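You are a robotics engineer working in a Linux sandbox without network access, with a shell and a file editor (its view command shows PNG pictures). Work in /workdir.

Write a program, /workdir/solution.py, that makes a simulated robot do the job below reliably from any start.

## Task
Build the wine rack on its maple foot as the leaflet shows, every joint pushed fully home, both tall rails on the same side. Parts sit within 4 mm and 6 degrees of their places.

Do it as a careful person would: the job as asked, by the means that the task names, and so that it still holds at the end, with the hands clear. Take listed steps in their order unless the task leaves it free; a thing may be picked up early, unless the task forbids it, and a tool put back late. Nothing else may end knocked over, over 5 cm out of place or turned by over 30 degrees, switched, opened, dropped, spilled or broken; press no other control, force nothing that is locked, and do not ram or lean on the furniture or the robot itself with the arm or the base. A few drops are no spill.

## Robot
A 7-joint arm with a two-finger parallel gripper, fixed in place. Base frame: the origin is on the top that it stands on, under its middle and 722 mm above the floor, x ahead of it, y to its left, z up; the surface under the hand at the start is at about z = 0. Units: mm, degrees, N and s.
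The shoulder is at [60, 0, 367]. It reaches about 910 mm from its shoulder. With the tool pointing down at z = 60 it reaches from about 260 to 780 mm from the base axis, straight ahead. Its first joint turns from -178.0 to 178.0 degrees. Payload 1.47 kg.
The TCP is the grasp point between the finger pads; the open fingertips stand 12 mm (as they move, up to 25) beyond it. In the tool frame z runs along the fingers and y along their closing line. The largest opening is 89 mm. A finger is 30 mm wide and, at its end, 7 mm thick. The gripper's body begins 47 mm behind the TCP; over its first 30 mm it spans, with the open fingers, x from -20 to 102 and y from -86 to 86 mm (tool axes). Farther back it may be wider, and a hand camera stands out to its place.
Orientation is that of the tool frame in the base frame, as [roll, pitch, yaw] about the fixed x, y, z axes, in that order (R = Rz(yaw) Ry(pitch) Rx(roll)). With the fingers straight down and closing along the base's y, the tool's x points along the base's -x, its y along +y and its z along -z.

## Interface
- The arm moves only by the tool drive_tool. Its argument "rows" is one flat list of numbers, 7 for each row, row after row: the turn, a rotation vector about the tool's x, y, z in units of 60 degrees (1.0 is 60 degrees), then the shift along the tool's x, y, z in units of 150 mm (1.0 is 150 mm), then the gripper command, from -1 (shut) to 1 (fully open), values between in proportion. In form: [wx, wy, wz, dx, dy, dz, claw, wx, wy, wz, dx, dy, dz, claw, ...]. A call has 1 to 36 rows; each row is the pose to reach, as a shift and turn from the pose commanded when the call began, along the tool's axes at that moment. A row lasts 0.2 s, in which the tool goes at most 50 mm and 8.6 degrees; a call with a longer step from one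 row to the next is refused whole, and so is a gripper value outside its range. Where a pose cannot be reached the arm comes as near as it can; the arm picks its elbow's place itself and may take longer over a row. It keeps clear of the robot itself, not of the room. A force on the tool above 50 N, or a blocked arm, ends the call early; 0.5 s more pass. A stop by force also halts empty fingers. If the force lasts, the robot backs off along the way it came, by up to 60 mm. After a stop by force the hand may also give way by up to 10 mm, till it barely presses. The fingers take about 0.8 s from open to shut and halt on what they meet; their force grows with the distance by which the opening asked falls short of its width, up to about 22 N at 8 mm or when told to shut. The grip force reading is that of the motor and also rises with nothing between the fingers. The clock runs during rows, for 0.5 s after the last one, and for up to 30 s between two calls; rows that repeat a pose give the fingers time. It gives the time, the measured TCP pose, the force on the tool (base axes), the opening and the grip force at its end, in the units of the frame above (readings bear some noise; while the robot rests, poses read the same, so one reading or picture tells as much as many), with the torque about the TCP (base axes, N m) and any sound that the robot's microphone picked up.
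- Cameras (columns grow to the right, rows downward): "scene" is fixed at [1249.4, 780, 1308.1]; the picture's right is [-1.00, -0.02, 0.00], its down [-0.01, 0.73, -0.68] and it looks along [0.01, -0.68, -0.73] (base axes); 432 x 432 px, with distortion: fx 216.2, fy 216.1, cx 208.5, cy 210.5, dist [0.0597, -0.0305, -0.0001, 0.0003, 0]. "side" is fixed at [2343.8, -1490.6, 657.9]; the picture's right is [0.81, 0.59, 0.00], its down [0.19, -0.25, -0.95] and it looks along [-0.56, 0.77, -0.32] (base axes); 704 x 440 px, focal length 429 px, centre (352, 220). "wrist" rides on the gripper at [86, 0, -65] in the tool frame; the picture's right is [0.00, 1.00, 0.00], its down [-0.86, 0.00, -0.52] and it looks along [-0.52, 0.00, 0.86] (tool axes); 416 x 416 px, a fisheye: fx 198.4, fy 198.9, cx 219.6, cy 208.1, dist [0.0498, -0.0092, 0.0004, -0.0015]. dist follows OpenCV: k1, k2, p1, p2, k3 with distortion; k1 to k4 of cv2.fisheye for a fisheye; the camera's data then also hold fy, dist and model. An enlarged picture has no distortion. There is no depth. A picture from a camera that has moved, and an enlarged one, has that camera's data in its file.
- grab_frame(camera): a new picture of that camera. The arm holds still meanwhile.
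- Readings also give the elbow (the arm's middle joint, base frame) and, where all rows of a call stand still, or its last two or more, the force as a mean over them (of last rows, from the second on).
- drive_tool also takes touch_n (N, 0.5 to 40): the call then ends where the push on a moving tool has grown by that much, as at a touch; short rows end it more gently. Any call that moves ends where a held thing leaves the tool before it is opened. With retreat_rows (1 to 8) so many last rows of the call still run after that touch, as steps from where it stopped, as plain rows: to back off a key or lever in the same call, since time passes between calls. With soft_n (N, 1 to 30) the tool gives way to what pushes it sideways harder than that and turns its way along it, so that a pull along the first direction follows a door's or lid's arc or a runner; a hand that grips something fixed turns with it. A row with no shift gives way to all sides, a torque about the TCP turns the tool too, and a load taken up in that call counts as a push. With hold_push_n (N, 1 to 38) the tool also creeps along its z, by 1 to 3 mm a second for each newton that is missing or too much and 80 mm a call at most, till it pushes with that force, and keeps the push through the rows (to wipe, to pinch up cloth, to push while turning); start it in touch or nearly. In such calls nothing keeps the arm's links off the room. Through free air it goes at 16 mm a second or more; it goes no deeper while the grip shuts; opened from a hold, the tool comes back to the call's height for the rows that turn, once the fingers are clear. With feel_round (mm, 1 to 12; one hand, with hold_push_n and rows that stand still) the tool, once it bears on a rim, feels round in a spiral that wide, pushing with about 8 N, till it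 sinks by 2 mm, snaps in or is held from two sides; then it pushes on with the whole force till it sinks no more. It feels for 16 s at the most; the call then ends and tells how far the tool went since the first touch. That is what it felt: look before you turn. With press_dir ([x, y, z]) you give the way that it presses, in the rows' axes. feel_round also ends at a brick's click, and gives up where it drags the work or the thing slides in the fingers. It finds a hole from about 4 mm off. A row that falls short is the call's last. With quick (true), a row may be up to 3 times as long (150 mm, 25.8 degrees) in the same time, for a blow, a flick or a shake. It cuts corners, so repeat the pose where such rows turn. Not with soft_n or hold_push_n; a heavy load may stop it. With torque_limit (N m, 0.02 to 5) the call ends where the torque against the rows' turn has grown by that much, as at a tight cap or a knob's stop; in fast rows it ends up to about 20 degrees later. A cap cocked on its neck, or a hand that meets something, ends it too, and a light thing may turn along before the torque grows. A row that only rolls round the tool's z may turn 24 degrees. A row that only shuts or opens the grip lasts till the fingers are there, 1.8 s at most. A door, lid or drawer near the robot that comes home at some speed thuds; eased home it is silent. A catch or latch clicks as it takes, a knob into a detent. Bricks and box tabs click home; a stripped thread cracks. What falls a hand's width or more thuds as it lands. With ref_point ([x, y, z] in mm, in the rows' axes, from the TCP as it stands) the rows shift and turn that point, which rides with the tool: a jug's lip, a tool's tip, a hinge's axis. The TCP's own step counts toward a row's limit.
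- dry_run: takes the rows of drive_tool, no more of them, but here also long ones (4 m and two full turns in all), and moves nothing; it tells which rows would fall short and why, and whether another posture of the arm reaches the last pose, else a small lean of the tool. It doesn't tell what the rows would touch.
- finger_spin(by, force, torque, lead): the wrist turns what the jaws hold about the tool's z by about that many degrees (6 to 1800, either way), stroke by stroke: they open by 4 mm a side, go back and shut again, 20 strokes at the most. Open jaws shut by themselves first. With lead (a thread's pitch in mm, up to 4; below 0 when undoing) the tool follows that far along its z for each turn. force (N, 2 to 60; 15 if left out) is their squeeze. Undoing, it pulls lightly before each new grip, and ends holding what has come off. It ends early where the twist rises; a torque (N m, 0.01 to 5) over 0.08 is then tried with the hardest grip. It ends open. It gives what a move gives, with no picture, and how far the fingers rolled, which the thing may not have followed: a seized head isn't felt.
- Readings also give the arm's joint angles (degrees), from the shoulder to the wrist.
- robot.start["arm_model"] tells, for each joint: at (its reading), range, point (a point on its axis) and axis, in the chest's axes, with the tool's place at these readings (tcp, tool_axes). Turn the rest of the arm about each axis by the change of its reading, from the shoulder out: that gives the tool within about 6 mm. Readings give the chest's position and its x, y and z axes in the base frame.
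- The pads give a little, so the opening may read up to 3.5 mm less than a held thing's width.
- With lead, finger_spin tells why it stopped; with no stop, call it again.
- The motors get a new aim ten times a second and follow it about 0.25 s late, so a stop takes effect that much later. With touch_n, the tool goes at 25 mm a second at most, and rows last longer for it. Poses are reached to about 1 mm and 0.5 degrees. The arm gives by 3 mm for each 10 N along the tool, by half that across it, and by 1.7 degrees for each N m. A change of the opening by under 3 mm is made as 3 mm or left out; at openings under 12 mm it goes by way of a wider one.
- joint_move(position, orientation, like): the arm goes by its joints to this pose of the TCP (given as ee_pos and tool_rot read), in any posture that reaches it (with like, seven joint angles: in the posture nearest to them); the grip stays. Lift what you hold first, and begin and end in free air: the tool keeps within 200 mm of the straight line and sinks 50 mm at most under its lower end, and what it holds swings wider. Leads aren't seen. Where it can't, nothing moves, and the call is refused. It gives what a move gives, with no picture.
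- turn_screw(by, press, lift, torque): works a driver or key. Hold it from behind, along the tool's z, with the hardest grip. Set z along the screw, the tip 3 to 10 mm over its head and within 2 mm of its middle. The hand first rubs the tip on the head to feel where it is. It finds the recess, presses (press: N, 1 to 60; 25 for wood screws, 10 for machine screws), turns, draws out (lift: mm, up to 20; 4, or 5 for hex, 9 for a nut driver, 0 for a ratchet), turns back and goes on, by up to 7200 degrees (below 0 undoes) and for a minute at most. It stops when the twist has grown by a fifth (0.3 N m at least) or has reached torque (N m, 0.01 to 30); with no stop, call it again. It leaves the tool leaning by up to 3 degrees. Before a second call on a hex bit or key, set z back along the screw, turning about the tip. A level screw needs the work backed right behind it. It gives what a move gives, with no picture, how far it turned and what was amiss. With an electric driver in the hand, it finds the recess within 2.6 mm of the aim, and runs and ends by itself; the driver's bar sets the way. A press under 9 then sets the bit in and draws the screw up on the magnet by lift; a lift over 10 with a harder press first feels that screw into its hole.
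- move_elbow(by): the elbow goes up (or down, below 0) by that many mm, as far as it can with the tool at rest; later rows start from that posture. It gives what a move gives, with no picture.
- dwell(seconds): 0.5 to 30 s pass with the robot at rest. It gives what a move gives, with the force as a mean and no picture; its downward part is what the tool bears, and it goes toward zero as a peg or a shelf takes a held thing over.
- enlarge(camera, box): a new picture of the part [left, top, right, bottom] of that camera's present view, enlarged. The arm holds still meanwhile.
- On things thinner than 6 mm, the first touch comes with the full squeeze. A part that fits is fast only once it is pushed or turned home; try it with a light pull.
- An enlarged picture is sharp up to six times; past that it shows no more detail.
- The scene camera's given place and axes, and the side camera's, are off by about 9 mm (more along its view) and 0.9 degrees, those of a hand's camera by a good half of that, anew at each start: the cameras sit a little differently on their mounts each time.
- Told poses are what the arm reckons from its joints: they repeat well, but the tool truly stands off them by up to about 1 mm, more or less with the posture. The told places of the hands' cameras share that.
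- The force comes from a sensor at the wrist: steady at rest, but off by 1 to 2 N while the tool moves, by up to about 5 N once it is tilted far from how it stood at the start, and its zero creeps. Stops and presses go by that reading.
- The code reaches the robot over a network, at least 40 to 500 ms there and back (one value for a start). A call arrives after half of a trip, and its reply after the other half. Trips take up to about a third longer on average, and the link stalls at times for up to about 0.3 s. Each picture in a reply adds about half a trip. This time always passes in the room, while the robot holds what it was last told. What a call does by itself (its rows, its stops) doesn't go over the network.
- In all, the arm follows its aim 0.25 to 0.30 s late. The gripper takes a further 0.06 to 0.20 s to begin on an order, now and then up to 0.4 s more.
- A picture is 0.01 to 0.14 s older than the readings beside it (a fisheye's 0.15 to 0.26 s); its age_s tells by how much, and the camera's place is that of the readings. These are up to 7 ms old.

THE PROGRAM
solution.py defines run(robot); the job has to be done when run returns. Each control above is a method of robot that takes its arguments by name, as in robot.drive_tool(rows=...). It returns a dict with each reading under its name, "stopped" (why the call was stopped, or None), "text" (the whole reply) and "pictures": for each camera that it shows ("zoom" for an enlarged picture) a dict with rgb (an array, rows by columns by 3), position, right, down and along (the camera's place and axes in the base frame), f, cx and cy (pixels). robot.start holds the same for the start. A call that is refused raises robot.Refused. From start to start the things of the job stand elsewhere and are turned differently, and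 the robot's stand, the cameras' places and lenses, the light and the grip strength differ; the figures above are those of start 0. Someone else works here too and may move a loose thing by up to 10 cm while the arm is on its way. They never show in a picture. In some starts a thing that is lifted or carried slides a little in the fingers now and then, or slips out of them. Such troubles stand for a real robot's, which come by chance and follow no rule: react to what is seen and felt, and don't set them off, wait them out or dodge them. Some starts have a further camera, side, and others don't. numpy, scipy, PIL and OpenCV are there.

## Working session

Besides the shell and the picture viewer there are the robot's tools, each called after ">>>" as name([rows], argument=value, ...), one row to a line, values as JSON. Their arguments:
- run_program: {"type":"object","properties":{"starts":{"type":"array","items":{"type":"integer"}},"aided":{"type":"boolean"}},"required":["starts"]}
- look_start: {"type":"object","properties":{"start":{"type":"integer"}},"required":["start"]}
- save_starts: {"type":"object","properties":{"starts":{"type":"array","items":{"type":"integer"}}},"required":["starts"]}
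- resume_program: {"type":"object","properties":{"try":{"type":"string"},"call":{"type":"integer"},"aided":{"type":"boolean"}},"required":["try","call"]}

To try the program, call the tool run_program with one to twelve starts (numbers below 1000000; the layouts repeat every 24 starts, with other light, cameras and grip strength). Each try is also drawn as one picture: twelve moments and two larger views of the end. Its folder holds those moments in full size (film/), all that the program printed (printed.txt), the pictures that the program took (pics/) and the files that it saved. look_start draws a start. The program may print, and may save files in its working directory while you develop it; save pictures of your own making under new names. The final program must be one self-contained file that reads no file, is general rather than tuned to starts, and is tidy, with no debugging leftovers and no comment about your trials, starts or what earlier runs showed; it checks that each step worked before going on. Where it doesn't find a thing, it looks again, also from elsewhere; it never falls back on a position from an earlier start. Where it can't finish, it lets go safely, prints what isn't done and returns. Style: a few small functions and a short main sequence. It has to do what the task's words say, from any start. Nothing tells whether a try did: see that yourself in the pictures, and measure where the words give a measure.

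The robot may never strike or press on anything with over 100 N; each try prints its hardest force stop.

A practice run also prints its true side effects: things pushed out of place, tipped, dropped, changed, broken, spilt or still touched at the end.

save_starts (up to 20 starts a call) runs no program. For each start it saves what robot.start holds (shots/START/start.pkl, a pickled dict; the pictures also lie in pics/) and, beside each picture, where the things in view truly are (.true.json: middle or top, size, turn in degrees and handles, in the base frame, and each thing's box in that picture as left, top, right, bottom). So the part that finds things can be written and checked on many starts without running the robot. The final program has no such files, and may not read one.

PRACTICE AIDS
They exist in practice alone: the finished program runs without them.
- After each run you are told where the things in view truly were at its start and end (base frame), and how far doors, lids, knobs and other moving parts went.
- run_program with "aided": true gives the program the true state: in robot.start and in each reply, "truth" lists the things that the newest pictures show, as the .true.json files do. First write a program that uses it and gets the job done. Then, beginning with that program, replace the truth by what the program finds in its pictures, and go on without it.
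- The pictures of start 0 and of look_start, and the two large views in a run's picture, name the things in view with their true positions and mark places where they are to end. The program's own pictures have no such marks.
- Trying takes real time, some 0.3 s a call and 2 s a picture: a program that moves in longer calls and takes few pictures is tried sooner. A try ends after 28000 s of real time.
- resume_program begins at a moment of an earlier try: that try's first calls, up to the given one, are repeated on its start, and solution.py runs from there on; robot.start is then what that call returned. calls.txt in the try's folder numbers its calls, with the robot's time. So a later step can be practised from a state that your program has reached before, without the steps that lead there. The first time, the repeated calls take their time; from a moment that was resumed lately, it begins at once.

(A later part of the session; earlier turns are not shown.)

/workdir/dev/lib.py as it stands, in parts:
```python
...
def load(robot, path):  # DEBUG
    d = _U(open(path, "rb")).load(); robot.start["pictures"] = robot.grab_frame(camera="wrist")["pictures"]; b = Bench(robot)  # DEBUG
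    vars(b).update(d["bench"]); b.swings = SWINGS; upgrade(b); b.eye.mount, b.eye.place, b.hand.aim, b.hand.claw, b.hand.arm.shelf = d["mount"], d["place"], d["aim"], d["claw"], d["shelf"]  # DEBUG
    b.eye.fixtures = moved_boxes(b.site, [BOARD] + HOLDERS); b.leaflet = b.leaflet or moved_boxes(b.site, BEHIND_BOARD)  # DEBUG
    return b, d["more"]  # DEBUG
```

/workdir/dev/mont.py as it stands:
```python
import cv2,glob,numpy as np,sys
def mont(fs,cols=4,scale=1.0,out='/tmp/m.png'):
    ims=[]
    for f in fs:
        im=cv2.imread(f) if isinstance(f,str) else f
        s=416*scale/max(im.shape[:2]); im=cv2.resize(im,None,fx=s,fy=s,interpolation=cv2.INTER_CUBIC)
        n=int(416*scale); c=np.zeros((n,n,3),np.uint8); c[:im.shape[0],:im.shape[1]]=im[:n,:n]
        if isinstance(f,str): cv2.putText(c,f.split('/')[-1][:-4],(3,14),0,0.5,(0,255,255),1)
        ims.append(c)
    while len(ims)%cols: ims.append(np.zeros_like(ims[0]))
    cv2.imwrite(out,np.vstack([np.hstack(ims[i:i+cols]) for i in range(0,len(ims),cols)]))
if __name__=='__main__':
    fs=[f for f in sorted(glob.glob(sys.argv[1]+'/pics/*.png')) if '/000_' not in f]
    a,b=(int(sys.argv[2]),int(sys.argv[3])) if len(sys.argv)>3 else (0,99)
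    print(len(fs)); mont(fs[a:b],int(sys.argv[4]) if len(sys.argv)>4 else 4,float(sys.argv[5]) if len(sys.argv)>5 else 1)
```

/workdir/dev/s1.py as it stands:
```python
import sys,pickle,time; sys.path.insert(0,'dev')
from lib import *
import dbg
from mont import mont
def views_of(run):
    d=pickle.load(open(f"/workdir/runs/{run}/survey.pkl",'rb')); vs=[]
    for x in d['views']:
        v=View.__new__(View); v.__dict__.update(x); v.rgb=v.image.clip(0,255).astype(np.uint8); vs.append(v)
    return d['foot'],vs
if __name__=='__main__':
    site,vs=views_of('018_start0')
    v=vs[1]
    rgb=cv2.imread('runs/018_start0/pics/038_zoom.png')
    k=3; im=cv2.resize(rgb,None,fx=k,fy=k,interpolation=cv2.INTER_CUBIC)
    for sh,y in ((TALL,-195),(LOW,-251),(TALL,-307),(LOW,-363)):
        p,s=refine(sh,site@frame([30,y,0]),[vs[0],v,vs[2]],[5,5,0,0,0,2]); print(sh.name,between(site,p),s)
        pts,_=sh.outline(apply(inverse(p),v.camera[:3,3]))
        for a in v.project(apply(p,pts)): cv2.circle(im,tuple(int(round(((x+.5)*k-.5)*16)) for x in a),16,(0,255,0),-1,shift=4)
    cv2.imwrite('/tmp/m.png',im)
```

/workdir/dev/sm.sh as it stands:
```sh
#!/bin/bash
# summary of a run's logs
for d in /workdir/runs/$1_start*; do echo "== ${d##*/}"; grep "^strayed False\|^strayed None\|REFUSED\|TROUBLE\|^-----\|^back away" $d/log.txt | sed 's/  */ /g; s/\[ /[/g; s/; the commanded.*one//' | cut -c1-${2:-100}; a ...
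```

>>> run_program(starts=[3055,3056,3057,3058,3059,3060,3061,3062,3063,3064,3065,3066])

```text
start 3055: the program ran to its end; ended at 766 s after 519 calls; force stops 0; side effects: none; picture: runs/090_start3055/film.png
truly, at the start (base frame, mm): tall notched rail middle [679.0, -148.0, 45.0], turned -135.0 degrees; low scalloped rail middle [718.0, -188.0, 35.0], turned -135.0 degrees; notched maple runner middle [406.0, 124.0, 25.0], turned 135.0 degrees; tall notched rail middle [758.0, -228.0, 45.0], turned -135.0 degrees; low scalloped rail middle [798.0, -267.0, 35.0], turned -135.0 degrees; notched maple runner middle [366.0, 164.0, 25.0], turned 135.0 degrees; turned walnut post middle [355.0, 324.0, 89.0], turned 135.0 degrees; red finial middle [541.0, 154.0, 27.0], turned -122.0 degrees; turned walnut post middle [305.0, 274.0, 89.0], turned 135.0 degrees; red finial middle [305.0, -20.0, 15.0], turned 134.0 degrees; turned walnut post middle [256.0, 225.0, 89.0], turned 135.0 degrees; red finial middle [385.0, 292.0, 27.0], turned -176.0 degrees; turned walnut post middle [206.0, 175.0, 89.0], turned 135.0 degrees; red finial middle [255.0, 58.0, 27.0], turned -164.0 degrees; wine rack leaflet middle [278.0, -240.0, 133.0], turned 133.0 degrees; maple rack foot middle [520.0, -32.0, 25.0], turned 135.0 degrees
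truly, at the end (base frame, mm): tall notched rail middle [560.0, 11.0, 45.0], turned 135.0 degrees; low scalloped rail middle [475.0, -74.0, 35.0], turned 135.0 degrees; notched maple runner middle [609.0, -123.0, 146.0], turned 135.0 degrees; tall notched rail middle [560.0, 11.0, 166.0], turned -45.0 degrees; low scalloped rail middle [475.0, -74.0, 156.0], turned -45.0 degrees; notched maple runner middle [426.0, 60.0, 146.0], turned 135.0 degrees; turned walnut post middle [675.0, -58.0, 97.0], turned 90.0 degrees; red finial middle [675.0, -58.0, 174.0], turned -92.0 degrees; turned walnut post middle [491.0, 126.0, 97.0], turned 104.0 degrees; red finial middle [491.0, 126.0, 174.0], turned -166.0 degrees; turned walnut post middle [544.0, -189.0, 97.0], turned 79.0 degrees; red finial middle [544.0, -189.0, 174.0], turned -116.0 degrees; turned walnut post middle [360.0, -5.0, 97.0], turned 83.0 degrees; red finial middle [360.0, -5.0, 174.0], turned -158.0 degrees; maple rack foot middle [517.0, -32.0, 25.0], turned 135.0 degrees; wine rack parts board middle [541.0, -10.0, 15.0], turned 135.0 degrees
The rack is built.

start 3056: the program ran to its end; ended at 734 s after 521 calls; force stops 0; side effects: none; picture: runs/090_start3056/film.png
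truly, at the start (base frame, mm): tall notched rail middle [375.0, -585.0, 45.0], turned 180.0 degrees; low scalloped rail middle [372.0, -670.0, 35.0], turned 0.0 degrees; notched maple runner middle [375.0, -200.0, 25.0], turned 90.0 degrees; tall notched rail middle [375.0, -697.0, 45.0], turned 180.0 degrees; low scalloped rail middle [375.0, -753.0, 35.0], turned 180.0 degrees; notched maple runner middle [446.0, -95.0, 25.0], turned -85.0 degrees; turned walnut post middle [480.0, -22.0, 89.0], turned 90.0 degrees; red finial middle [261.0, -97.0, 27.0], turned 147.0 degrees; turned walnut post middle [410.0, -22.0, 89.0], turned 90.0 degrees; red finial middle [515.0, -259.0, 27.0], turned -152.0 degrees; turned walnut post middle [340.0, -22.0, 89.0], turned 90.0 degrees; red finial middle [379.0, 43.0, 12.0], turned -28.0 degrees; turned walnut post middle [270.0, -22.0, 89.0], turned 90.0 degrees; red finial middle [203.0, -99.0, 15.0], turned 104.0 degrees; wine rack leaflet middle [17.0, -475.0, 133.0], turned 90.0 degrees; maple rack foot middle [345.0, -390.0, 25.0], turned 90.0 degrees
truly, at the end (base frame, mm): tall notched rail middle [403.0, -389.0, 45.0], turned 90.0 degrees; low scalloped rail middle [284.0, -389.0, 35.0], turned -90.0 degrees; notched maple runner middle [344.0, -519.0, 146.0], turned 90.0 degrees; tall notched rail middle [404.0, -388.0, 166.0], turned 90.0 degrees; low scalloped rail middle [284.0, -389.0, 156.0], turned -90.0 degrees; notched maple runner middle [344.0, -259.0, 146.0], turned -90.0 degrees; turned walnut post middle [437.0, -518.0, 97.0], turned 31.0 degrees; red finial middle [252.0, -519.0, 174.0], turned 147.0 degrees; turned walnut post middle [437.0, -259.0, 97.0], turned 59.0 degrees; red finial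 middle [437.0, -258.0, 174.0], turned -137.0 degrees; turned walnut post middle [251.0, -519.0, 97.0], turned 14.0 degrees; red finial middle [437.0, -518.0, 174.0], turned 151.0 degrees; turned walnut post middle [251.0, -259.0, 97.0], turned 30.0 degrees; red finial middle [251.0, -258.0, 174.0], turned 75.0 degrees; maple rack foot middle [344.0, -389.0, 25.0], turned 90.0 degrees; wine rack parts board middle [375.0, -390.0, 15.0], turned 90.0 degrees
The rack is built.

start 3057: the program ran to its end; ended at 29 s after 11 calls; force stops 0; side effects: none; picture: runs/090_start3057/film.png
truly, at the start (base frame, mm): tall notched rail middle [375.0, -585.0, 45.0], turned 180.0 degrees; low scalloped rail middle [375.0, -641.0, 35.0], turned -180.0 degrees; notched maple runner middle [375.0, -200.0, 25.0], turned 90.0 degrees; tall notched rail middle [375.0, -697.0, 45.0], turned 180.0 degrees; low scalloped rail middle [375.0, -753.0, 35.0], turned -180.0 degrees; notched maple runner middle [352.0, -155.0, 25.0], turned 90.0 degrees; turned walnut post middle [480.0, -22.0, 89.0], turned 90.0 degrees; red finial middle [505.0, -246.0, 27.0], turned 166.0 degrees; turned walnut post middle [410.0, -22.0, 89.0], turned 90.0 degrees; turned walnut post middle [340.0, -22.0, 89.0], turned 90.0 degrees; red finial middle [498.0, -159.0, 27.0], turned -89.0 degrees; turned walnut post middle [270.0, -22.0, 89.0], turned 90.0 degrees
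truly, at the end (base frame, mm): tall notched rail middle [375.0, -585.0, 45.0], turned 180.0 degrees; low scalloped rail middle [375.0, -641.0, 35.0], turned -180.0 degrees; notched maple runner middle [375.0, -200.0, 25.0], turned 90.0 degrees; tall notched rail middle [375.0, -697.0, 45.0], turned 180.0 degrees; low scalloped rail middle [375.0, -753.0, 35.0], turned -180.0 degrees; notched maple runner middle [352.0, -155.0, 25.0], turned 90.0 degrees; turned walnut post middle [480.0, -22.0, 89.0], turned 90.0 degrees; red finial middle [505.0, -246.0, 27.0], turned 166.0 degrees; turned walnut post middle [410.0, -22.0, 89.0], turned 90.0 degrees; red finial middle [221.0, -102.0, 27.0], turned 53.0 degrees; turned walnut post middle [340.0, -22.0, 89.0], turned 90.0 degrees; red finial middle [498.0, -159.0, 27.0], turned -89.0 degrees; turned walnut post middle [270.0, -22.0, 89.0], turned 90.0 degrees
Giving up: the foot is not to be seen
Not fitted: 2 x tall rail, 2 x low rail, 2 x runner, 4 x post, 4 x finial

start 3058: the program ran to its end; ended at 782 s after 492 calls; force stops 0; side effects: none; picture: runs/090_start3058/film.png
truly, at the start (base frame, mm): tall notched rail middle [375.0, -585.0, 45.0], turned 180.0 degrees; low scalloped rail middle [375.0, -641.0, 35.0], turned 180.0 degrees; notched maple runner middle [301.0, -203.0, 25.0], turned 96.0 degrees; tall notched rail middle [375.0, -697.0, 45.0], turned 180.0 degrees; low scalloped rail middle [375.0, -753.0, 35.0], turned 180.0 degrees; notched maple runner middle [375.0, -143.0, 25.0], turned 90.0 degrees; turned walnut post middle [480.0, -22.0, 89.0], turned 90.0 degrees; red finial middle [531.0, -108.0, 27.0], turned -36.0 degrees; turned walnut post middle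 [410.0, -22.0, 89.0], turned 90.0 degrees; red finial middle [517.0, -229.0, 27.0], turned -102.0 degrees; turned walnut post middle [340.0, -22.0, 89.0], turned 90.0 degrees; red finial middle [552.0, -322.0, 12.0], turned -75.0 degrees; turned walnut post middle [270.0, -22.0, 89.0], turned 90.0 degrees; red finial middle [486.0, -75.0, 27.0], turned 100.0 degrees; maple rack foot middle [345.0, -390.0, 25.0], turned 90.0 degrees; wine rack leaflet middle [15.0, -376.0, 133.0], turned 99.0 degrees
truly, at the end (base frame, mm): tall notched rail middle [404.0, -389.0, 45.0], turned 90.0 degrees; low scalloped rail middle [284.0, -389.0, 35.0], turned 90.0 degrees; notched maple runner middle [345.0, -259.0, 146.0], turned 90.0 degrees; tall notched rail middle [404.0, -389.0, 166.0], turned -90.0 degrees; low scalloped rail middle [285.0, -389.0, 156.0], turned -90.0 degrees; notched maple runner middle [345.0, -519.0, 146.0], turned 90.0 degrees; turned walnut post middle [437.0, -519.0, 97.0], turned 31.0 degrees; red finial middle [252.0, -519.0, 174.0], turned -35.0 degrees; turned walnut post middle [438.0, -259.0, 97.0], turned 60.0 degrees; red finial middle [438.0, -259.0, 174.0], turned -103.0 degrees; turned walnut post middle [252.0, -519.0, 97.0], turned 13.0 degrees; red finial middle [438.0, -519.0, 174.0], turned 61.0 degrees; turned walnut post middle [251.0, -259.0, 97.0], turned 31.0 degrees; red finial middle [251.0, -259.0, 174.0], turned -52.0 degrees; maple rack foot middle [344.0, -389.0, 25.0], turned 90.0 degrees; wine rack parts board middle [375.0, -390.0, 15.0], turned 90.0 degrees
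The rack is built.

start 3059: the program ran to its end; ended at 821 s after 552 calls; force stops 0; side effects: none; picture: runs/090_start3059/film.png
truly, at the start (base frame, mm): tall notched rail middle [679.0, -148.0, 45.0], turned -135.0 degrees; low scalloped rail middle [718.0, -188.0, 35.0], turned -135.0 degrees; notched maple runner middle [406.0, 124.0, 25.0], turned 135.0 degrees; tall notched rail middle [758.0, -228.0, 45.0], turned -135.0 degrees; low scalloped rail middle [798.0, -267.0, 35.0], turned -135.0 degrees; notched maple runner middle [366.0, 164.0, 25.0], turned 135.0 degrees; turned walnut post middle [355.0, 324.0, 89.0], turned 135.0 degrees; red finial middle [559.0, 134.0, 27.0], turned 135.0 degrees; turned walnut post middle [305.0, 274.0, 89.0], turned 135.0 degrees; red finial middle [407.0, 340.0, 27.0], turned 78.0 degrees; turned walnut post middle [256.0, 225.0, 89.0], turned 135.0 degrees; red finial middle [535.0, 214.0, 27.0], turned 37.0 degrees; turned walnut post middle [206.0, 175.0, 89.0], turned 135.0 degrees; red finial middle [224.0, 83.0, 27.0], turned 100.0 degrees; maple rack foot middle [520.0, -32.0, 25.0], turned 135.0 degrees; wine rack parts board middle [541.0, -11.0, 15.0], turned 135.0 degrees
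truly, at the end (base frame, mm): tall notched rail middle [561.0, 11.0, 45.0], turned 135.0 degrees; low scalloped rail middle [476.0, -73.0, 35.0], turned 135.0 degrees; notched maple runner middle [610.0, -123.0, 146.0], turned 135.0 degrees; tall notched rail middle [561.0, 11.0, 166.0], turned -45.0 degrees; low scalloped rail middle [476.0, -73.0, 156.0], turned -45.0 degrees; notched maple runner middle [427.0, 62.0, 146.0], turned 135.0 degrees; turned walnut post middle [676.0, -58.0, 97.0], turned 90.0 degrees; red finial middle [676.0, -58.0, 174.0], turned 164.0 degrees; turned walnut post middle [493.0, 127.0, 97.0], turned 104.0 degrees; red finial middle [544.0, -188.0, 174.0], turned 62.0 degrees; turned walnut post middle [544.0, -188.0, 97.0], turned 77.0 degrees; red finial middle [493.0, 127.0, 174.0], turned 38.0 degrees; turned walnut post middle [361.0, -4.0, 97.0], turned 90.0 degrees; red finial middle [361.0, -3.0, 174.0], turned 5.0 degrees; maple rack foot middle [518.0, -31.0, 25.0], turned 135.0 degrees; wine rack parts board middle [541.0, -11.0, 15.0], turned 135.0 degrees
Trying again: a finial has turned in the fingers
The rack is built.

start 3060: the program ran to its end; ended at 698 s after 498 calls; force stops 0; side effects: none; picture: runs/090_start3060/film.png
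truly, at the start (base frame, mm): tall notched rail middle [375.0, -535.0, 45.0], turned 180.0 degrees; low scalloped rail middle [375.0, -591.0, 35.0], turned -180.0 degrees; notched maple runner middle [375.0, -150.0, 25.0], turned 90.0 degrees; tall notched rail middle [375.0, -647.0, 45.0], turned 180.0 degrees; low scalloped rail middle [375.0, -703.0, 35.0], turned -180.0 degrees; notched maple runner middle [375.0, -93.0, 25.0], turned 90.0 degrees; turned walnut post middle [480.0, 28.0, 89.0], turned 90.0 degrees; red finial middle [236.0, -111.0, 27.0], turned -15.0 degrees; turned walnut post middle [410.0, 28.0, 89.0], turned 90.0 degrees; red finial middle [216.0, -51.0, 27.0], turned -80.0 degrees; turned walnut post middle [340.0, 28.0, 89.0], turned 90.0 degrees; red finial middle [317.0, -17.0, 27.0], turned -134.0 degrees; turned walnut post middle [270.0, 28.0, 89.0], turned 90.0 degrees; red finial middle [260.0, -47.0, 27.0], turned -175.0 degrees; wine rack leaflet middle [89.0, -402.0, 133.0], turned 91.0 degrees; maple rack foot middle [345.0, -340.0, 25.0], turned 90.0 degrees
truly, at the end (base frame, mm): tall notched rail middle [405.0, -339.0, 45.0], turned 89.0 degrees; low scalloped rail middle [284.0, -338.0, 35.0], turned 89.0 degrees; notched maple runner middle [344.0, -468.0, 146.0], turned 90.0 degrees; tall notched rail middle [405.0, -339.0, 166.0], turned 89.0 degrees; low scalloped rail middle [285.0, -338.0, 156.0], turned -91.0 degrees; notched maple runner middle [346.0, -208.0, 146.0], turned 89.0 degrees; turned walnut post middle [437.0, -469.0, 97.0], turned 45.0 degrees; red finial middle [436.0, -469.0, 174.0], turned -16.0 degrees; turned walnut post middle [439.0, -209.0, 97.0], turned 60.0 degrees; red finial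 middle [253.0, -208.0, 174.0], turned -97.0 degrees; turned walnut post middle [251.0, -468.0, 97.0], turned 15.0 degrees; red finial middle [439.0, -209.0, 174.0], turned -150.0 degrees; turned walnut post middle [253.0, -208.0, 97.0], turned 31.0 degrees; red finial middle [251.0, -467.0, 174.0], turned 172.0 degrees; maple rack foot middle [344.0, -339.0, 25.0], turned 89.0 degrees; wine rack parts board middle [375.0, -340.0, 15.0], turned 90.0 degrees
The rack is built.

start 3061: the program ran to its end; ended at 793 s after 568 calls; force stops 0; side effects: none; picture: runs/090_start3061/film.png
truly, at the start (base frame, mm): tall notched rail middle [375.0, -585.0, 45.0], turned 180.0 degrees; low scalloped rail middle [375.0, -641.0, 35.0], turned 180.0 degrees; notched maple runner middle [375.0, -200.0, 25.0], turned 90.0 degrees; tall notched rail middle [375.0, -697.0, 45.0], turned 180.0 degrees; low scalloped rail middle [389.0, -767.0, 37.0], turned -9.0 degrees; notched maple runner middle [375.0, -143.0, 25.0], turned 90.0 degrees; turned walnut post middle [480.0, -22.0, 89.0], turned 90.0 degrees; red finial middle [295.0, -100.0, 27.0], turned 92.0 degrees; turned walnut post middle [410.0, -22.0, 89.0], turned 90.0 degrees; red finial middle [383.0, -65.0, 27.0], turned -59.0 degrees; turned walnut post middle [340.0, -22.0, 89.0], turned 90.0 degrees; red finial middle [185.0, 20.0, 12.0], turned -91.0 degrees; turned walnut post middle [270.0, -22.0, 89.0], turned 90.0 degrees; red finial middle [492.0, -252.0, 27.0], turned 5.0 degrees; maple rack foot middle [345.0, -390.0, 25.0], turned 90.0 degrees; wine rack parts board middle [375.0, -390.0, 15.0], turned 90.0 degrees
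truly, at the end (base frame, mm): tall notched rail middle [403.0, -389.0, 45.0], turned 90.0 degrees; low scalloped rail middle [283.0, -388.0, 35.0], turned 90.0 degrees; notched maple runner middle [342.0, -519.0, 146.0], turned 90.0 degrees; tall notched rail middle [403.0, -389.0, 166.0], turned -90.0 degrees; low scalloped rail middle [283.0, -388.0, 156.0], turned 90.0 degrees; notched maple runner middle [343.0, -259.0, 146.0], turned 90.0 degrees; turned walnut post middle [435.0, -519.0, 97.0], turned 31.0 degrees; red finial middle [250.0, -519.0, 174.0], turned 91.0 degrees; turned walnut post middle [436.0, -259.0, 97.0], turned 59.0 degrees; red finial middle [436.0, -259.0, 174.0], turned 2.0 degrees; turned walnut post middle [249.0, -518.0, 97.0], turned 14.0 degrees; red finial middle [250.0, -258.0, 174.0], turned 119.0 degrees; turned walnut post middle [250.0, -258.0, 97.0], turned 44.0 degrees; red finial middle [435.0, -519.0, 174.0], turned 7.0 degrees; maple rack foot middle [342.0, -388.0, 25.0], turned 90.0 degrees; wine rack parts board middle [374.0, -390.0, 15.0], turned 90.0 degrees
The rack is built.

start 3062: the program ran to its end; ended at 811 s after 521 calls; force stops 0; side effects: none; picture: runs/090_start3062/film.png
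truly, at the start (base frame, mm): tall notched rail middle [375.0, -585.0, 45.0], turned 180.0 degrees; low scalloped rail middle [375.0, -641.0, 35.0], turned 180.0 degrees; notched maple runner middle [375.0, -200.0, 25.0], turned 90.0 degrees; tall notched rail middle [375.0, -697.0, 45.0], turned 180.0 degrees; low scalloped rail middle [375.0, -753.0, 35.0], turned 180.0 degrees; notched maple runner middle [375.0, -143.0, 25.0], turned 90.0 degrees; turned walnut post middle [480.0, -22.0, 89.0], turned 90.0 degrees; red finial middle [549.0, -238.0, 15.0], turned -154.0 degrees; turned walnut post middle [410.0, -22.0, 89.0], turned 90.0 degrees; red finial middle [549.0, -352.0, 15.0], turned -15.0 degrees; turned walnut post middle [340.0, -22.0, 89.0], turned 90.0 degrees; red finial middle [508.0, -284.0, 27.0], turned -108.0 degrees; turned walnut post middle [270.0, -22.0, 89.0], turned 90.0 degrees; red finial middle [201.0, -234.0, 15.0], turned -66.0 degrees; wine rack leaflet middle [27.0, -431.0, 133.0], turned 82.0 degrees; maple rack foot middle [345.0, -390.0, 25.0], turned 90.0 degrees
truly, at the end (base frame, mm): tall notched rail middle [403.0, -387.0, 45.0], turned 90.0 degrees; low scalloped rail middle [284.0, -387.0, 35.0], turned 90.0 degrees; notched maple runner middle [344.0, -518.0, 146.0], turned 90.0 degrees; tall notched rail middle [403.0, -387.0, 166.0], turned -90.0 degrees; low scalloped rail middle [284.0, -388.0, 156.0], turned -90.0 degrees; notched maple runner middle [343.0, -258.0, 146.0], turned 90.0 degrees; turned walnut post middle [437.0, -517.0, 97.0], turned 31.0 degrees; red finial middle [436.0, -257.0, 174.0], turned -158.0 degrees; turned walnut post middle [436.0, -257.0, 97.0], turned 51.0 degrees; red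 finial middle [250.0, -258.0, 174.0], turned -50.0 degrees; turned walnut post middle [251.0, -518.0, 97.0], turned 14.0 degrees; red finial middle [437.0, -517.0, 174.0], turned -90.0 degrees; turned walnut post middle [250.0, -258.0, 97.0], turned 45.0 degrees; red finial middle [251.0, -518.0, 174.0], turned -124.0 degrees; maple rack foot middle [343.0, -387.0, 25.0], turned 90.0 degrees; wine rack parts board middle [375.0, -390.0, 15.0], turned 90.0 degrees
The rack is built.

start 3063: the program ran to its end; ended at 1142 s after 594 calls; force stops 0; side effects: none; picture: runs/090_start3063/film.png
truly, at the start (base frame, mm): tall notched rail middle [679.0, -148.0, 45.0], turned -135.0 degrees; low scalloped rail middle [718.0, -188.0, 35.0], turned -135.0 degrees; notched maple runner middle [407.0, 124.0, 25.0], turned 135.0 degrees; tall notched rail middle [758.0, -228.0, 45.0], turned -135.0 degrees; low scalloped rail middle [798.0, -267.0, 35.0], turned -135.0 degrees; notched maple runner middle [366.0, 164.0, 25.0], turned 135.0 degrees; turned walnut post middle [355.0, 324.0, 89.0], turned 135.0 degrees; red finial middle [197.0, 117.0, 27.0], turned 66.0 degrees; turned walnut post middle [305.0, 274.0, 89.0], turned 135.0 degrees; red finial middle [591.0, 96.0, 27.0], turned -62.0 degrees; turned walnut post middle [256.0, 225.0, 89.0], turned 135.0 degrees; red finial middle [506.0, 223.0, 27.0], turned 150.0 degrees; turned walnut post middle [206.0, 175.0, 89.0], turned 135.0 degrees; red finial middle [306.0, 169.0, 27.0], turned -167.0 degrees; wine rack parts board middle [541.0, -11.0, 15.0], turned 135.0 degrees; maple rack foot middle [520.0, -32.0, 25.0], turned 135.0 degrees
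truly, at the end (base frame, mm): tall notched rail middle [560.0, 12.0, 45.0], turned 134.0 degrees; low scalloped rail middle [474.0, -72.0, 35.0], turned 135.0 degrees; notched maple runner middle [608.0, -123.0, 146.0], turned 134.0 degrees; tall notched rail middle [560.0, 12.0, 166.0], turned -46.0 degrees; low scalloped rail middle [474.0, -72.0, 156.0], turned -46.0 degrees; notched maple runner middle [426.0, 63.0, 146.0], turned 134.0 degrees; turned walnut post middle [675.0, -58.0, 97.0], turned 90.0 degrees; red finial middle [360.0, -2.0, 174.0], turned 42.0 degrees; turned walnut post middle [492.0, 128.0, 97.0], turned 105.0 degrees; red finial middle [675.0, -57.0, 174.0], turned -46.0 degrees; turned walnut post middle [542.0, -188.0, 97.0], turned 77.0 degrees; red finial middle [493.0, 128.0, 174.0], turned 149.0 degrees; turned walnut post middle [360.0, -2.0, 97.0], turned 90.0 degrees; red finial middle [542.0, -188.0, 174.0], turned -167.0 degrees; maple rack foot middle [517.0, -30.0, 25.0], turned 134.0 degrees; wine rack parts board middle [541.0, -11.0, 15.0], turned 135.0 degrees
Trying again: a finial is not in the fingers
Trying again: there is no clear way
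The rack is built.

start 3064: the program ran to its end; ended at 788 s after 529 calls; force stops 0; side effects: none; picture: runs/090_start3064/film.png
truly, at the start (base frame, mm): tall notched rail middle [375.0, -585.0, 45.0], turned 180.0 degrees; low scalloped rail middle [375.0, -641.0, 35.0], turned 180.0 degrees; notched maple runner middle [375.0, -200.0, 25.0], turned 90.0 degrees; tall notched rail middle [375.0, -697.0, 45.0], turned 180.0 degrees; low scalloped rail middle [375.0, -753.0, 35.0], turned 180.0 degrees; notched maple runner middle [375.0, -143.0, 25.0], turned 90.0 degrees; turned walnut post middle [480.0, -22.0, 89.0], turned 90.0 degrees; turned walnut post middle [410.0, -22.0, 89.0], turned 90.0 degrees; red finial middle [190.0, -194.0, 12.0], turned -106.0 degrees; turned walnut post middle [340.0, -22.0, 89.0], turned 90.0 degrees; red finial middle [466.0, -104.0, 27.0], turned 10.0 degrees; turned walnut post middle [270.0, -22.0, 89.0], turned 90.0 degrees; red finial middle [423.0, -76.0, 27.0], turned -153.0 degrees; wine rack leaflet middle [14.0, -378.0, 133.0], turned 77.0 degrees; maple rack foot middle [345.0, -390.0, 25.0], turned 90.0 degrees; wine rack parts board middle [375.0, -390.0, 15.0], turned 90.0 degrees
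truly, at the end (base frame, mm): tall notched rail middle [404.0, -389.0, 45.0], turned 90.0 degrees; low scalloped rail middle [284.0, -389.0, 35.0], turned 90.0 degrees; notched maple runner middle [345.0, -519.0, 146.0], turned 90.0 degrees; tall notched rail middle [404.0, -389.0, 166.0], turned -90.0 degrees; low scalloped rail middle [285.0, -388.0, 156.0], turned -90.0 degrees; notched maple runner middle [345.0, -259.0, 146.0], turned 90.0 degrees; turned walnut post middle [437.0, -519.0, 97.0], turned 31.0 degrees; red finial middle [438.0, -259.0, 174.0], turned -68.0 degrees; turned walnut post middle [438.0, -259.0, 97.0], turned 60.0 degrees; red finial middle [438.0, -519.0, 174.0], turned -118.0 degrees; turned walnut post middle [251.0, -519.0, 97.0], turned 12.0 degrees; red finial middle [251.0, -519.0, 174.0], turned 9.0 degrees; turned walnut post middle [252.0, -258.0, 97.0], turned 32.0 degrees; red finial middle [252.0, -258.0, 174.0], turned -18.0 degrees; maple rack foot middle [344.0, -388.0, 25.0], turned 90.0 degrees; wine rack parts board middle [375.0, -390.0, 15.0], turned 90.0 degrees
The rack is built.

start 3065: the program ran to its end; ended at 742 s after 506 calls; force stops 0; side effects: none; picture: runs/090_start3065/film.png
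truly, at the start (base frame, mm): tall notched rail middle [375.0, -585.0, 45.0], turned 180.0 degrees; low scalloped rail middle [375.0, -641.0, 35.0], turned 180.0 degrees; notched maple runner middle [375.0, -200.0, 25.0], turned 90.0 degrees; tall notched rail middle [375.0, -697.0, 45.0], turned 180.0 degrees; low scalloped rail middle [375.0, -753.0, 35.0], turned 180.0 degrees; notched maple runner middle [375.0, -143.0, 25.0], turned 90.0 degrees; turned walnut post middle [480.0, -22.0, 89.0], turned 90.0 degrees; red finial middle [513.0, -205.0, 27.0], turned 108.0 degrees; turned walnut post middle [410.0, -22.0, 89.0], turned 90.0 degrees; red finial middle [502.0, -405.0, 27.0], turned 131.0 degrees; turned walnut post middle [340.0, -22.0, 89.0], turned 90.0 degrees; red finial middle [427.0, 34.0, 12.0], turned 169.0 degrees; turned walnut post middle [270.0, -22.0, 89.0], turned 90.0 degrees; red finial middle [237.0, -115.0, 27.0], turned 72.0 degrees; maple rack foot middle [345.0, -390.0, 25.0], turned 90.0 degrees; wine rack parts board middle [375.0, -390.0, 15.0], turned 90.0 degrees
truly, at the end (base frame, mm): tall notched rail middle [404.0, -389.0, 45.0], turned 90.0 degrees; low scalloped rail middle [284.0, -389.0, 35.0], turned 90.0 degrees; notched maple runner middle [345.0, -519.0, 146.0], turned 90.0 degrees; tall notched rail middle [405.0, -389.0, 166.0], turned -90.0 degrees; low scalloped rail middle [284.0, -389.0, 156.0], turned -90.0 degrees; notched maple runner middle [344.0, -259.0, 146.0], turned 90.0 degrees; turned walnut post middle [438.0, -519.0, 97.0], turned 31.0 degrees; red finial middle [252.0, -519.0, 174.0], turned 124.0 degrees; turned walnut post middle [437.0, -259.0, 97.0], turned 61.0 degrees; red finial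 middle [437.0, -258.0, 174.0], turned 160.0 degrees; turned walnut post middle [252.0, -519.0, 97.0], turned 13.0 degrees; red finial middle [438.0, -518.0, 174.0], turned 29.0 degrees; turned walnut post middle [251.0, -259.0, 97.0], turned 31.0 degrees; red finial middle [252.0, -259.0, 174.0], turned 75.0 degrees; maple rack foot middle [344.0, -389.0, 25.0], turned 90.0 degrees; wine rack parts board middle [375.0, -390.0, 15.0], turned 90.0 degrees
The rack is built.

start 3066: the program ran to its end; ended at 979 s after 578 calls; force stops 0; side effects: none; picture: runs/090_start3066/film.png
truly, at the start (base frame, mm): tall notched rail middle [375.0, -585.0, 45.0], turned 180.0 degrees; low scalloped rail middle [375.0, -641.0, 35.0], turned 180.0 degrees; notched maple runner middle [375.0, -200.0, 25.0], turned 90.0 degrees; tall notched rail middle [375.0, -697.0, 45.0], turned 180.0 degrees; low scalloped rail middle [375.0, -753.0, 35.0], turned 180.0 degrees; notched maple runner middle [375.0, -143.0, 25.0], turned 90.0 degrees; turned walnut post middle [480.0, -22.0, 89.0], turned 90.0 degrees; red finial middle [520.0, -179.0, 27.0], turned 78.0 degrees; turned walnut post middle [410.0, -22.0, 89.0], turned 90.0 degrees; red finial middle [534.0, -306.0, 27.0], turned -160.0 degrees; turned walnut post middle [340.0, -22.0, 89.0], turned 90.0 degrees; red finial middle [529.0, -52.0, 27.0], turned -168.0 degrees; turned walnut post middle [270.0, -22.0, 89.0], turned 90.0 degrees; red finial middle [188.0, -101.0, 12.0], turned -118.0 degrees; wine rack parts board middle [375.0, -390.0, 15.0], turned 90.0 degrees; maple rack foot middle [345.0, -390.0, 25.0], turned 90.0 degrees
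truly, at the end (base frame, mm): tall notched rail middle [404.0, -388.0, 45.0], turned 90.0 degrees; low scalloped rail middle [284.0, -388.0, 35.0], turned 90.0 degrees; notched maple runner middle [345.0, -519.0, 146.0], turned 90.0 degrees; tall notched rail middle [405.0, -388.0, 166.0], turned -90.0 degrees; low scalloped rail middle [285.0, -389.0, 156.0], turned -90.0 degrees; notched maple runner middle [345.0, -259.0, 146.0], turned 90.0 degrees; turned walnut post middle [438.0, -518.0, 97.0], turned 32.0 degrees; red finial middle [438.0, -258.0, 174.0], turned 82.0 degrees; turned walnut post middle [437.0, -258.0, 97.0], turned 60.0 degrees; red finial middle [438.0, -518.0, 174.0], turned -142.0 degrees; turned walnut post middle [252.0, -519.0, 97.0], turned 13.0 degrees; red finial middle [252.0, -519.0, 174.0], turned 179.0 degrees; turned walnut post middle [252.0, -259.0, 97.0], turned 32.0 degrees; red finial middle [252.0, -258.0, 174.0], turned -170.0 degrees; maple rack foot middle [344.0, -388.0, 25.0], turned 90.0 degrees; wine rack parts board middle [375.0, -390.0, 15.0], turned 90.0 degrees
Trying again: a runner is not in the fingers
The rack is built.
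```

```bash
cd /workdir; cat runs/090_start3057/log.txt; cat runs/090_start3057/calls.txt | cut -c1-200; ls runs/090_start3057/pics; dev/sm.sh 090; cd dev; python - <<'EOF'
from mont import mont
import glob
fs=sorted(glob.glob('/workdir/runs/090_start3057/pics/*.png'))
mont(fs,4,1.0,'/tmp/a.png')
EOF
```

```text
foot 0 [369.59 -65.08  15.64] 0.36
foot 80 [ 370.9  -325.03    3.58] 0.49
foot 160 [ 348.9  -383.07    4.22] 0.68
foot 240 [380.36 -70.5    6.31] 0.4
1 1.1 s dwell
2 1.5 s grab_frame
3 9.1 s joint_move
4 10.3 s dwell
5 10.5 s grab_frame
6 18.1 s joint_move
7 19.2 s dwell
8 19.4 s grab_frame
9 27.4 s joint_move
10 28.6 s dwell
11 28.8 s grab_frame
000_scene.json
000_scene.png
000_side.json
000_side.png
000_wrist.json
000_wrist.png
002_wrist.json
002_wrist.png
006_wrist.json
006_wrist.png
010_wrist.json
010_wrist.png
014_wrist.json
014_wrist.png
== 090_start3055
----- finial [-144. 159. 2.] True [-0.54 -0.31 -42.65 5.24 -19.54 29.69] 40 35 0 30 55 0 201.8
== 090_start3056
----- tall rail [30. -307. 34.] True [-44.81 0. -73.33 -0. 32. -0. ] 22 55 0 28 55 0 147.1
== 090_start3057
== 090_start3058
== 090_start3059
TROUBLE 696.8 [-93. 133. 217.] a finial has turned in the fingers
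== 090_start3060
== 090_start3061
----- finial [-158. 412. -1.] False [-19.72 -0.55 -12.92 -144.62 10.64 -83.67] 46 55 0 46 55 0 681.1
----- finial [-161. 410. -1.] False [-19.55 0.15 -14.51 138.69 13.68 88.94] 47 55 42 47 55 28 693.9
finial down 12.57;== 090_start3062
----- finial [-144. 156. 2.] True [-0.42 -0. -29.73 -0. -10. -0. ] 28 35 0 40 55 0 205.9
----- finial [206. 39. -3.] False [-17.73 0.04 -15.44 -134.68 5.18 -113.15] 42 55 0 42 55 0 745.0
finial down 11.96;== 090_start3063
TROUBLE 865.4 [-116. 330. 85.] a finial is not in the fingers
REFUSED [-70. 43. 87. 161. -71. 47. -114.] [-89. 45. 88. 169. -81. 46. -121.]
REFUSED [-70. 43. 87. 161. -71. 47. -114.] [-89. 45. 88. 169. -81. 46. -121.]
REFUSED [-70. 43. 87. 161. -71. 47. -114.] [-89. 45. 88. 169. -81. 46. -121.]
REFUSED [-70. 43. 87. 161. -71. 47. -114.] [-89. 45. 88. 169. -81. 46. -121.]
TROUBLE 962.6 [-36. 289. 94.] there is no clear way
== 090_start3064
----- finial [-154. 195. -1.] False [-23.15 -0.09 -15.73 140.94 7.82 99.19] 44 55 0 38 55 0 198.9
finial down 11.43;== 090_start3065
== 090_start3066
TROUBLE 474.7 [36. 248. 86.] a runner is not in the fingers
----- finial [-158. 289. -3.] False [-19.55 0.28 -14.55 132. 19.43 84.62] 50 55 0 50 55 0 837.5
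----- finial [118. 269. 11.] False [-15.5 0.07 -15.1 -54.24 77.32 -54.91] 50 55 0 50 55 0 879.0
```

View /tmp/a.png

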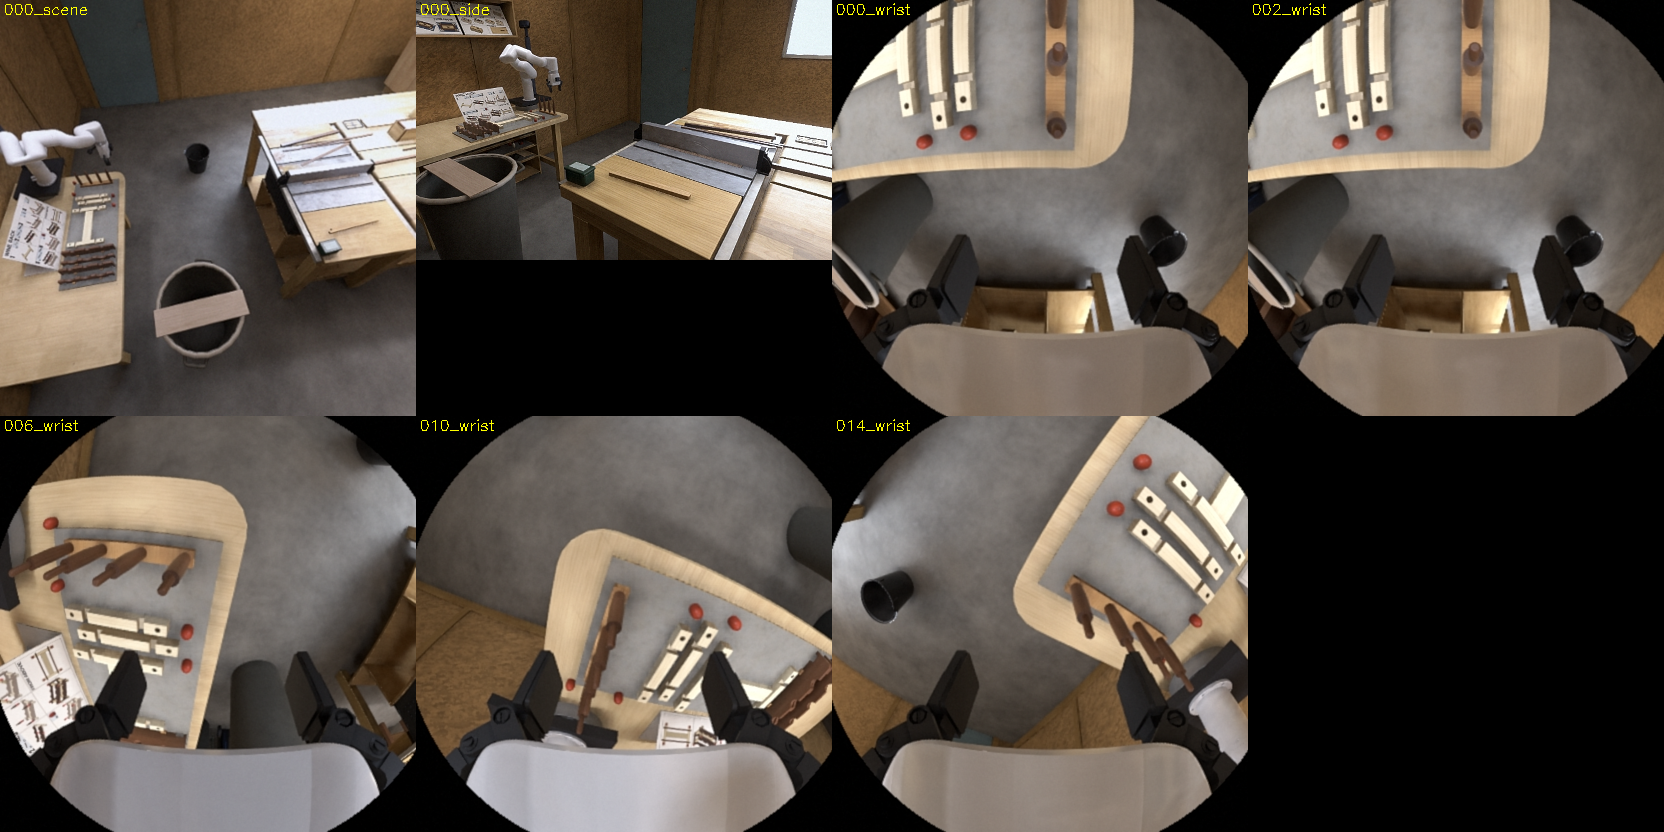

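```bash
cd /workdir; ls shots | wc -l; ls shots | tr '\n' ' '; cat dev/fake.py; for f in runs/0[78]?_start*/log.txt runs/09*/log.txt; do grep "^foot" $f | awk -v n=$(echo $f | cut -d/ -f2) '{s=s" "$2":"$NF} END{if (NR>1 || $NF<0.85 && NR>0) print n,s}'; done
```

```text
89
0 1 10 1000 1001 11 12 13 14 15 16 17 18 19 2 20 21 22 23 24 25 26 27 28 29 3 30 31 32 33 34 35 36 37 38 39 4 40 41 42 43 44 45 46 47 48 49 5 50 51 52 53 54 55 56 57 58 59 6 60 61 62 63 64 65 66 67 68 69 7 70 71 72 73 74 75 76 77 78 79 8 80 81 82 83 84 85 86 9 from s1 import *
import lib
lib.log=lambda *a: print(*[round(x, 2) if isinstance(x, float) else x for x in a])
class FakeRobot:
    def __init__(s,n): s.start=pickle.load(open(f'/workdir/shots/{n%24}/start.pkl','rb'))
    def dwell(s,**k): return s.start
    def grab_frame(s,**k): return s.start
def fake(n,site):
    b=Bench(FakeRobot(n)); b.set_site(site); put(b,next(p for p in b.viewpoints(apply(site,[100,100,0])) if b.hand.arm.posture(p) is not None)); return b
def put(b,p,w=None,s=0):
    b.hand.aim=p; b.hand.state=dict(b.hand.state,ee_pos=p[:3,3],tool_rot=Rotation.from_matrix(p[:3,:3]).as_euler('xyz',degrees=True),grip_width=w or 40); b.hand.state['joint angles']=b.hand.arm.posture(p,s)
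070_start2400  0:0.71
075_start2411  0:0.74
080_start3018  0:0.21 80:0.39 160:0.34 240:0.85
080_start3019  0:0.58 80:0.65 160:0.87
085_start3013  0:0.79
085_start3020  0:0.26 80:0.87
087_start3013  0:0.79
087_start3022  0:0.84
088_start3039  0:0.81
088_start3042  0:0.83
089_start3044  0:0.37 80:0.82
090_start3057  0:0.36 80:0.49 160:0.68 240:0.4
```

>>> save_starts(starts=[3057,3081,3105,3129,3153,3177,3201,3225,3249,3273])

```text
shots/3057: start.pkl, pics/000_scene.true.json, pics/000_wrist.true.json, pics/000_side.true.json
shots/3081: start.pkl, pics/000_scene.true.json, pics/000_wrist.true.json, pics/000_side.true.json
shots/3105: start.pkl, pics/000_scene.true.json, pics/000_wrist.true.json, pics/000_side.true.json
shots/3129: start.pkl, pics/000_scene.true.json, pics/000_wrist.true.json, pics/000_side.true.json
shots/3153: start.pkl, pics/000_scene.true.json, pics/000_wrist.true.json, pics/000_side.true.json
shots/3177: start.pkl, pics/000_scene.true.json, pics/000_wrist.true.json, pics/000_side.true.json
shots/3201: start.pkl, pics/000_scene.true.json, pics/000_wrist.true.json, pics/000_side.true.json
shots/3225: start.pkl, pics/000_scene.true.json, pics/000_wrist.true.json, pics/000_side.true.json
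shots/3249: start.pkl, pics/000_scene.true.json, pics/000_wrist.true.json, pics/000_side.true.json
shots/3273: start.pkl, pics/000_scene.true.json, pics/000_wrist.true.json, pics/000_side.true.json
```

```bash
cd /workdir/dev; export OMP_NUM_THREADS=1 OPENBLAS_NUM_THREADS=1; cat > t62.py <<'EOF'
import pickle,glob,json,sys
from lib import *
rows={}
for d in sorted(glob.glob('/workdir/shots/*'),key=lambda d:int(d.split('/')[-1])):
    n=int(d.split('/')[-1]); s=pickle.load(open(d+'/start.pkl','rb'))
    foot=None
    for f in glob.glob(d+'/pics/*.true.json'):
        t=json.load(open(f)); t=t if isinstance(t,list) else t.get('things',t)
        for x in t:
            if 'foot' in x.get('name',''): foot=x
    rows.setdefault(n%24,[]).append((n,np.round(s['ee_pos']).astype(int).tolist(),round(s['tool_rot'][2]),round(s['joint angles'][6]),None if not foot else np.round(foot['middle'][:2]).astype(int).tolist()))
for k in sorted(rows): print(k,*rows[k][:(14 if k==9 else 4)])
EOF
python -W ignore t62.py | tr -d ' ' | sed 's/)(/) (/g'
```

```text
Traceback (most recent call last):
  File "/workdir/dev/t62.py", line 11, in <module>
    rows.setdefault(n%24,[]).append((n,np.round(s['ee_pos']).astype(int).tolist(),round(s['tool_rot'][2]),round(s['joint angles'][6]),None if not foot else np.round(foot['middle'][:2]).astype(int).tolist()))
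                                                                                                                                                                     ~~~~^^^^^^^^^^
KeyError: 'middle'
```

```bash
cd /workdir/dev; export OMP_NUM_THREADS=1 OPENBLAS_NUM_THREADS=1; python - <<'EOF'
import json
t=json.load(open('/workdir/shots/3057/pics/000_scene.true.json')); print(str(t)[:400])
EOF
sed -i "s/foot\['middle'\]/next(v for k,v in foot.items() if isinstance(v,list) and len(v)==3)/" t62.py; python -W ignore t62.py | tr -d ' ' | sed 's/)(/) (/g'
```

```text
{'time_s': 0.0, 'things': [{'name': 'tall notched rail', 'centre': [375.0, -585.0, 45.0], 'size': [306.0, 12.0, 66.0], 'yaw': 180.0, 'tilt': 0, 'foot_top_z': [12.0, 78.0], 'box': [62, 253, 120, 267]}, {'name': 'low scalloped rail', 'centre': [375.0, -641.0, 35.0], 'size': [306.0, 12.0, 46.0], 'yaw': -180.0, 'tilt': 0, 'foot_top_z': [12.0, 58.0], 'box': [63, 263, 120, 277]}, {'name': 'notched maple
0(0,[64,-386,349],180,75,[345,-390]) (24,[195,-463,276],-180,106,[345,-390]) (48,[357,-302,291],180,133,[345,-390]) (72,[351,-290,332],180,123,[345,-390])
1(1,[458,-63,299],-180,131,[520,-32]) (25,[330,-211,364],-180,128,[520,-32]) (49,[361,-224,298],180,129,[520,-32]) (73,[463,4,283],-180,137,[520,-32])
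2(2,[406,-230,310],180,144,[345,-390]) (26,[462,24,270],180,-148,None) (50,[439,-136,322],-180,152,[345,-390]) (74,[468,-248,280],180,150,[345,-390])
3(3,[452,100,332],-180,-136,[520,-32]) (27,[469,255,352],180,-148,[520,-32]) (51,[447,-120,351],-180,126,[520,-32]) (75,[406,347,342],-180,-135,None)
4(4,[461,37,291],180,-145,None) (28,[258,-367,265],180,112,[345,-390]) (52,[392,-8,348],-180,-150,None) (76,[87,-527,328],180,85,[345,-390])
5(5,[449,290,342],180,-143,[449,39]) (29,[422,-191,321],-180,117,[449,39]) (53,[341,150,346],-180,-116,[449,39]) (77,[474,245,281],180,-148,[449,39])
6(6,[367,172,303],-180,-119,[520,-32]) (30,[453,-96,308],180,126,[520,-32]) (54,[432,-167,300],-180,118,[520,-32]) (78,[349,304,312],-180,-134,None)
7(7,[302,326,303],180,-124,None) (31,[410,-214,328],-180,115,[520,-32]) (55,[296,-261,297],180,119,[520,-32]) (79,[316,-231,263],-180,120,[520,-32])
8(8,[91,-502,351],180,79,[345,-390]) (32,[253,-255,362],180,113,[345,-390]) (56,[447,-121,305],180,123,[345,-390]) (80,[354,-343,288],180,131,[345,-390])
9(9,[106,-513,329],180,75,[345,-390]) (33,[337,-384,327],180,126,[345,-390]) (57,[294,-300,280],-180,115,[345,-390]) (81,[437,-153,331],180,150,[345,-390]) (3057,[533,-29,256],-180,-149,None) (3081,[330,-404,311],180,124,[345,-390]) (3105,[461,35,314],180,-143,None) (3129,[107,-466,305],-180,71,[345,-390]) (3153,[140,-479,353],180,78,[345,-390]) (3177,[424,24,316],180,-141,None) (3201,[393,-256,312],-180,142,[345,-390]) (3225,[106,-523,303],180,89,[345,-390]) (3249,[461,-41,278],180,-153,[345,-390]) (3273,[446,-125,333],-180,123,[345,-390])
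10(10,[488,-218,286],180,153,[345,-390]) (34,[257,-316,293],180,110,[345,-390]) (58,[457,-76,360],180,132,None) (82,[481,-21,312],180,-148,None)
11(11,[452,284,340],-180,-144,None) (35,[374,288,274],-180,-138,[520,-32]) (59,[435,-158,299],-180,118,[520,-32]) (83,[452,95,363],180,-137,[520,-32])
12(12,[401,-278,302],180,141,[345,-340]) (36,[230,-333,269],180,106,[345,-340]) (60,[362,-391,280],180,127,[345,-340]) (84,[450,-110,293],180,124,[345,-340])
13(13,[465,-11,298],180,-144,None) (37,[462,25,262],180,-146,None) (61,[155,-487,258],-180,100,[345,-390]) (85,[316,-188,344],-180,127,[345,-390])
14(14,[263,-381,292],-180,112,[345,-390]) (38,[451,-108,276],180,124,[345,-390]) (62,[306,-235,298],-180,116,[345,-390]) (86,[102,-516,268],-180,93,[345,-390])
15(15,[353,300,271],-180,-135,[520,-32]) (39,[459,-4,333],180,-140,[520,-32]) (63,[444,-130,288],-180,122,[520,-32])
16(16,[57,-509,326],180,79,[345,-390]) (40,[158,-409,342],180,88,[345,-390]) (64,[324,-283,276],180,123,[345,-390]) (1000,[325,-331,276],-180,126,[345,-390])
17(17,[146,-385,298],180,93,[345,-390]) (41,[433,-162,300],-180,153,[345,-390]) (65,[251,-285,319],-180,101,[345,-390]) (1001,[282,-316,275],-180,114,[345,-390])
18(18,[462,25,282],180,-152,None) (42,[377,-245,304],180,131,[345,-390]) (66,[224,-389,336],180,105,[345,-390])
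19(19,[456,-80,302],-180,128,[345,-340]) (43,[323,-265,292],180,120,[345,-340]) (67,[141,-339,300],180,93,[345,-340])
20(20,[340,-324,319],180,124,[345,-390]) (44,[282,-366,319],180,115,[345,-390]) (68,[451,-105,348],-180,127,[345,-390])
21(21,[303,-261,326],180,111,[345,-390]) (45,[438,-293,260],180,141,[345,-390]) (69,[500,-186,259],-180,156,[345,-390])
22(22,[98,-525,304],180,88,[345,-390]) (46,[56,-531,268],180,83,[345,-390]) (70,[453,-98,284],180,125,[345,-390])
23(23,[458,-65,311],-180,131,[345,-340]) (47,[333,-240,301],180,122,[345,-340]) (71,[221,-468,340],-180,107,[345,-340])
```

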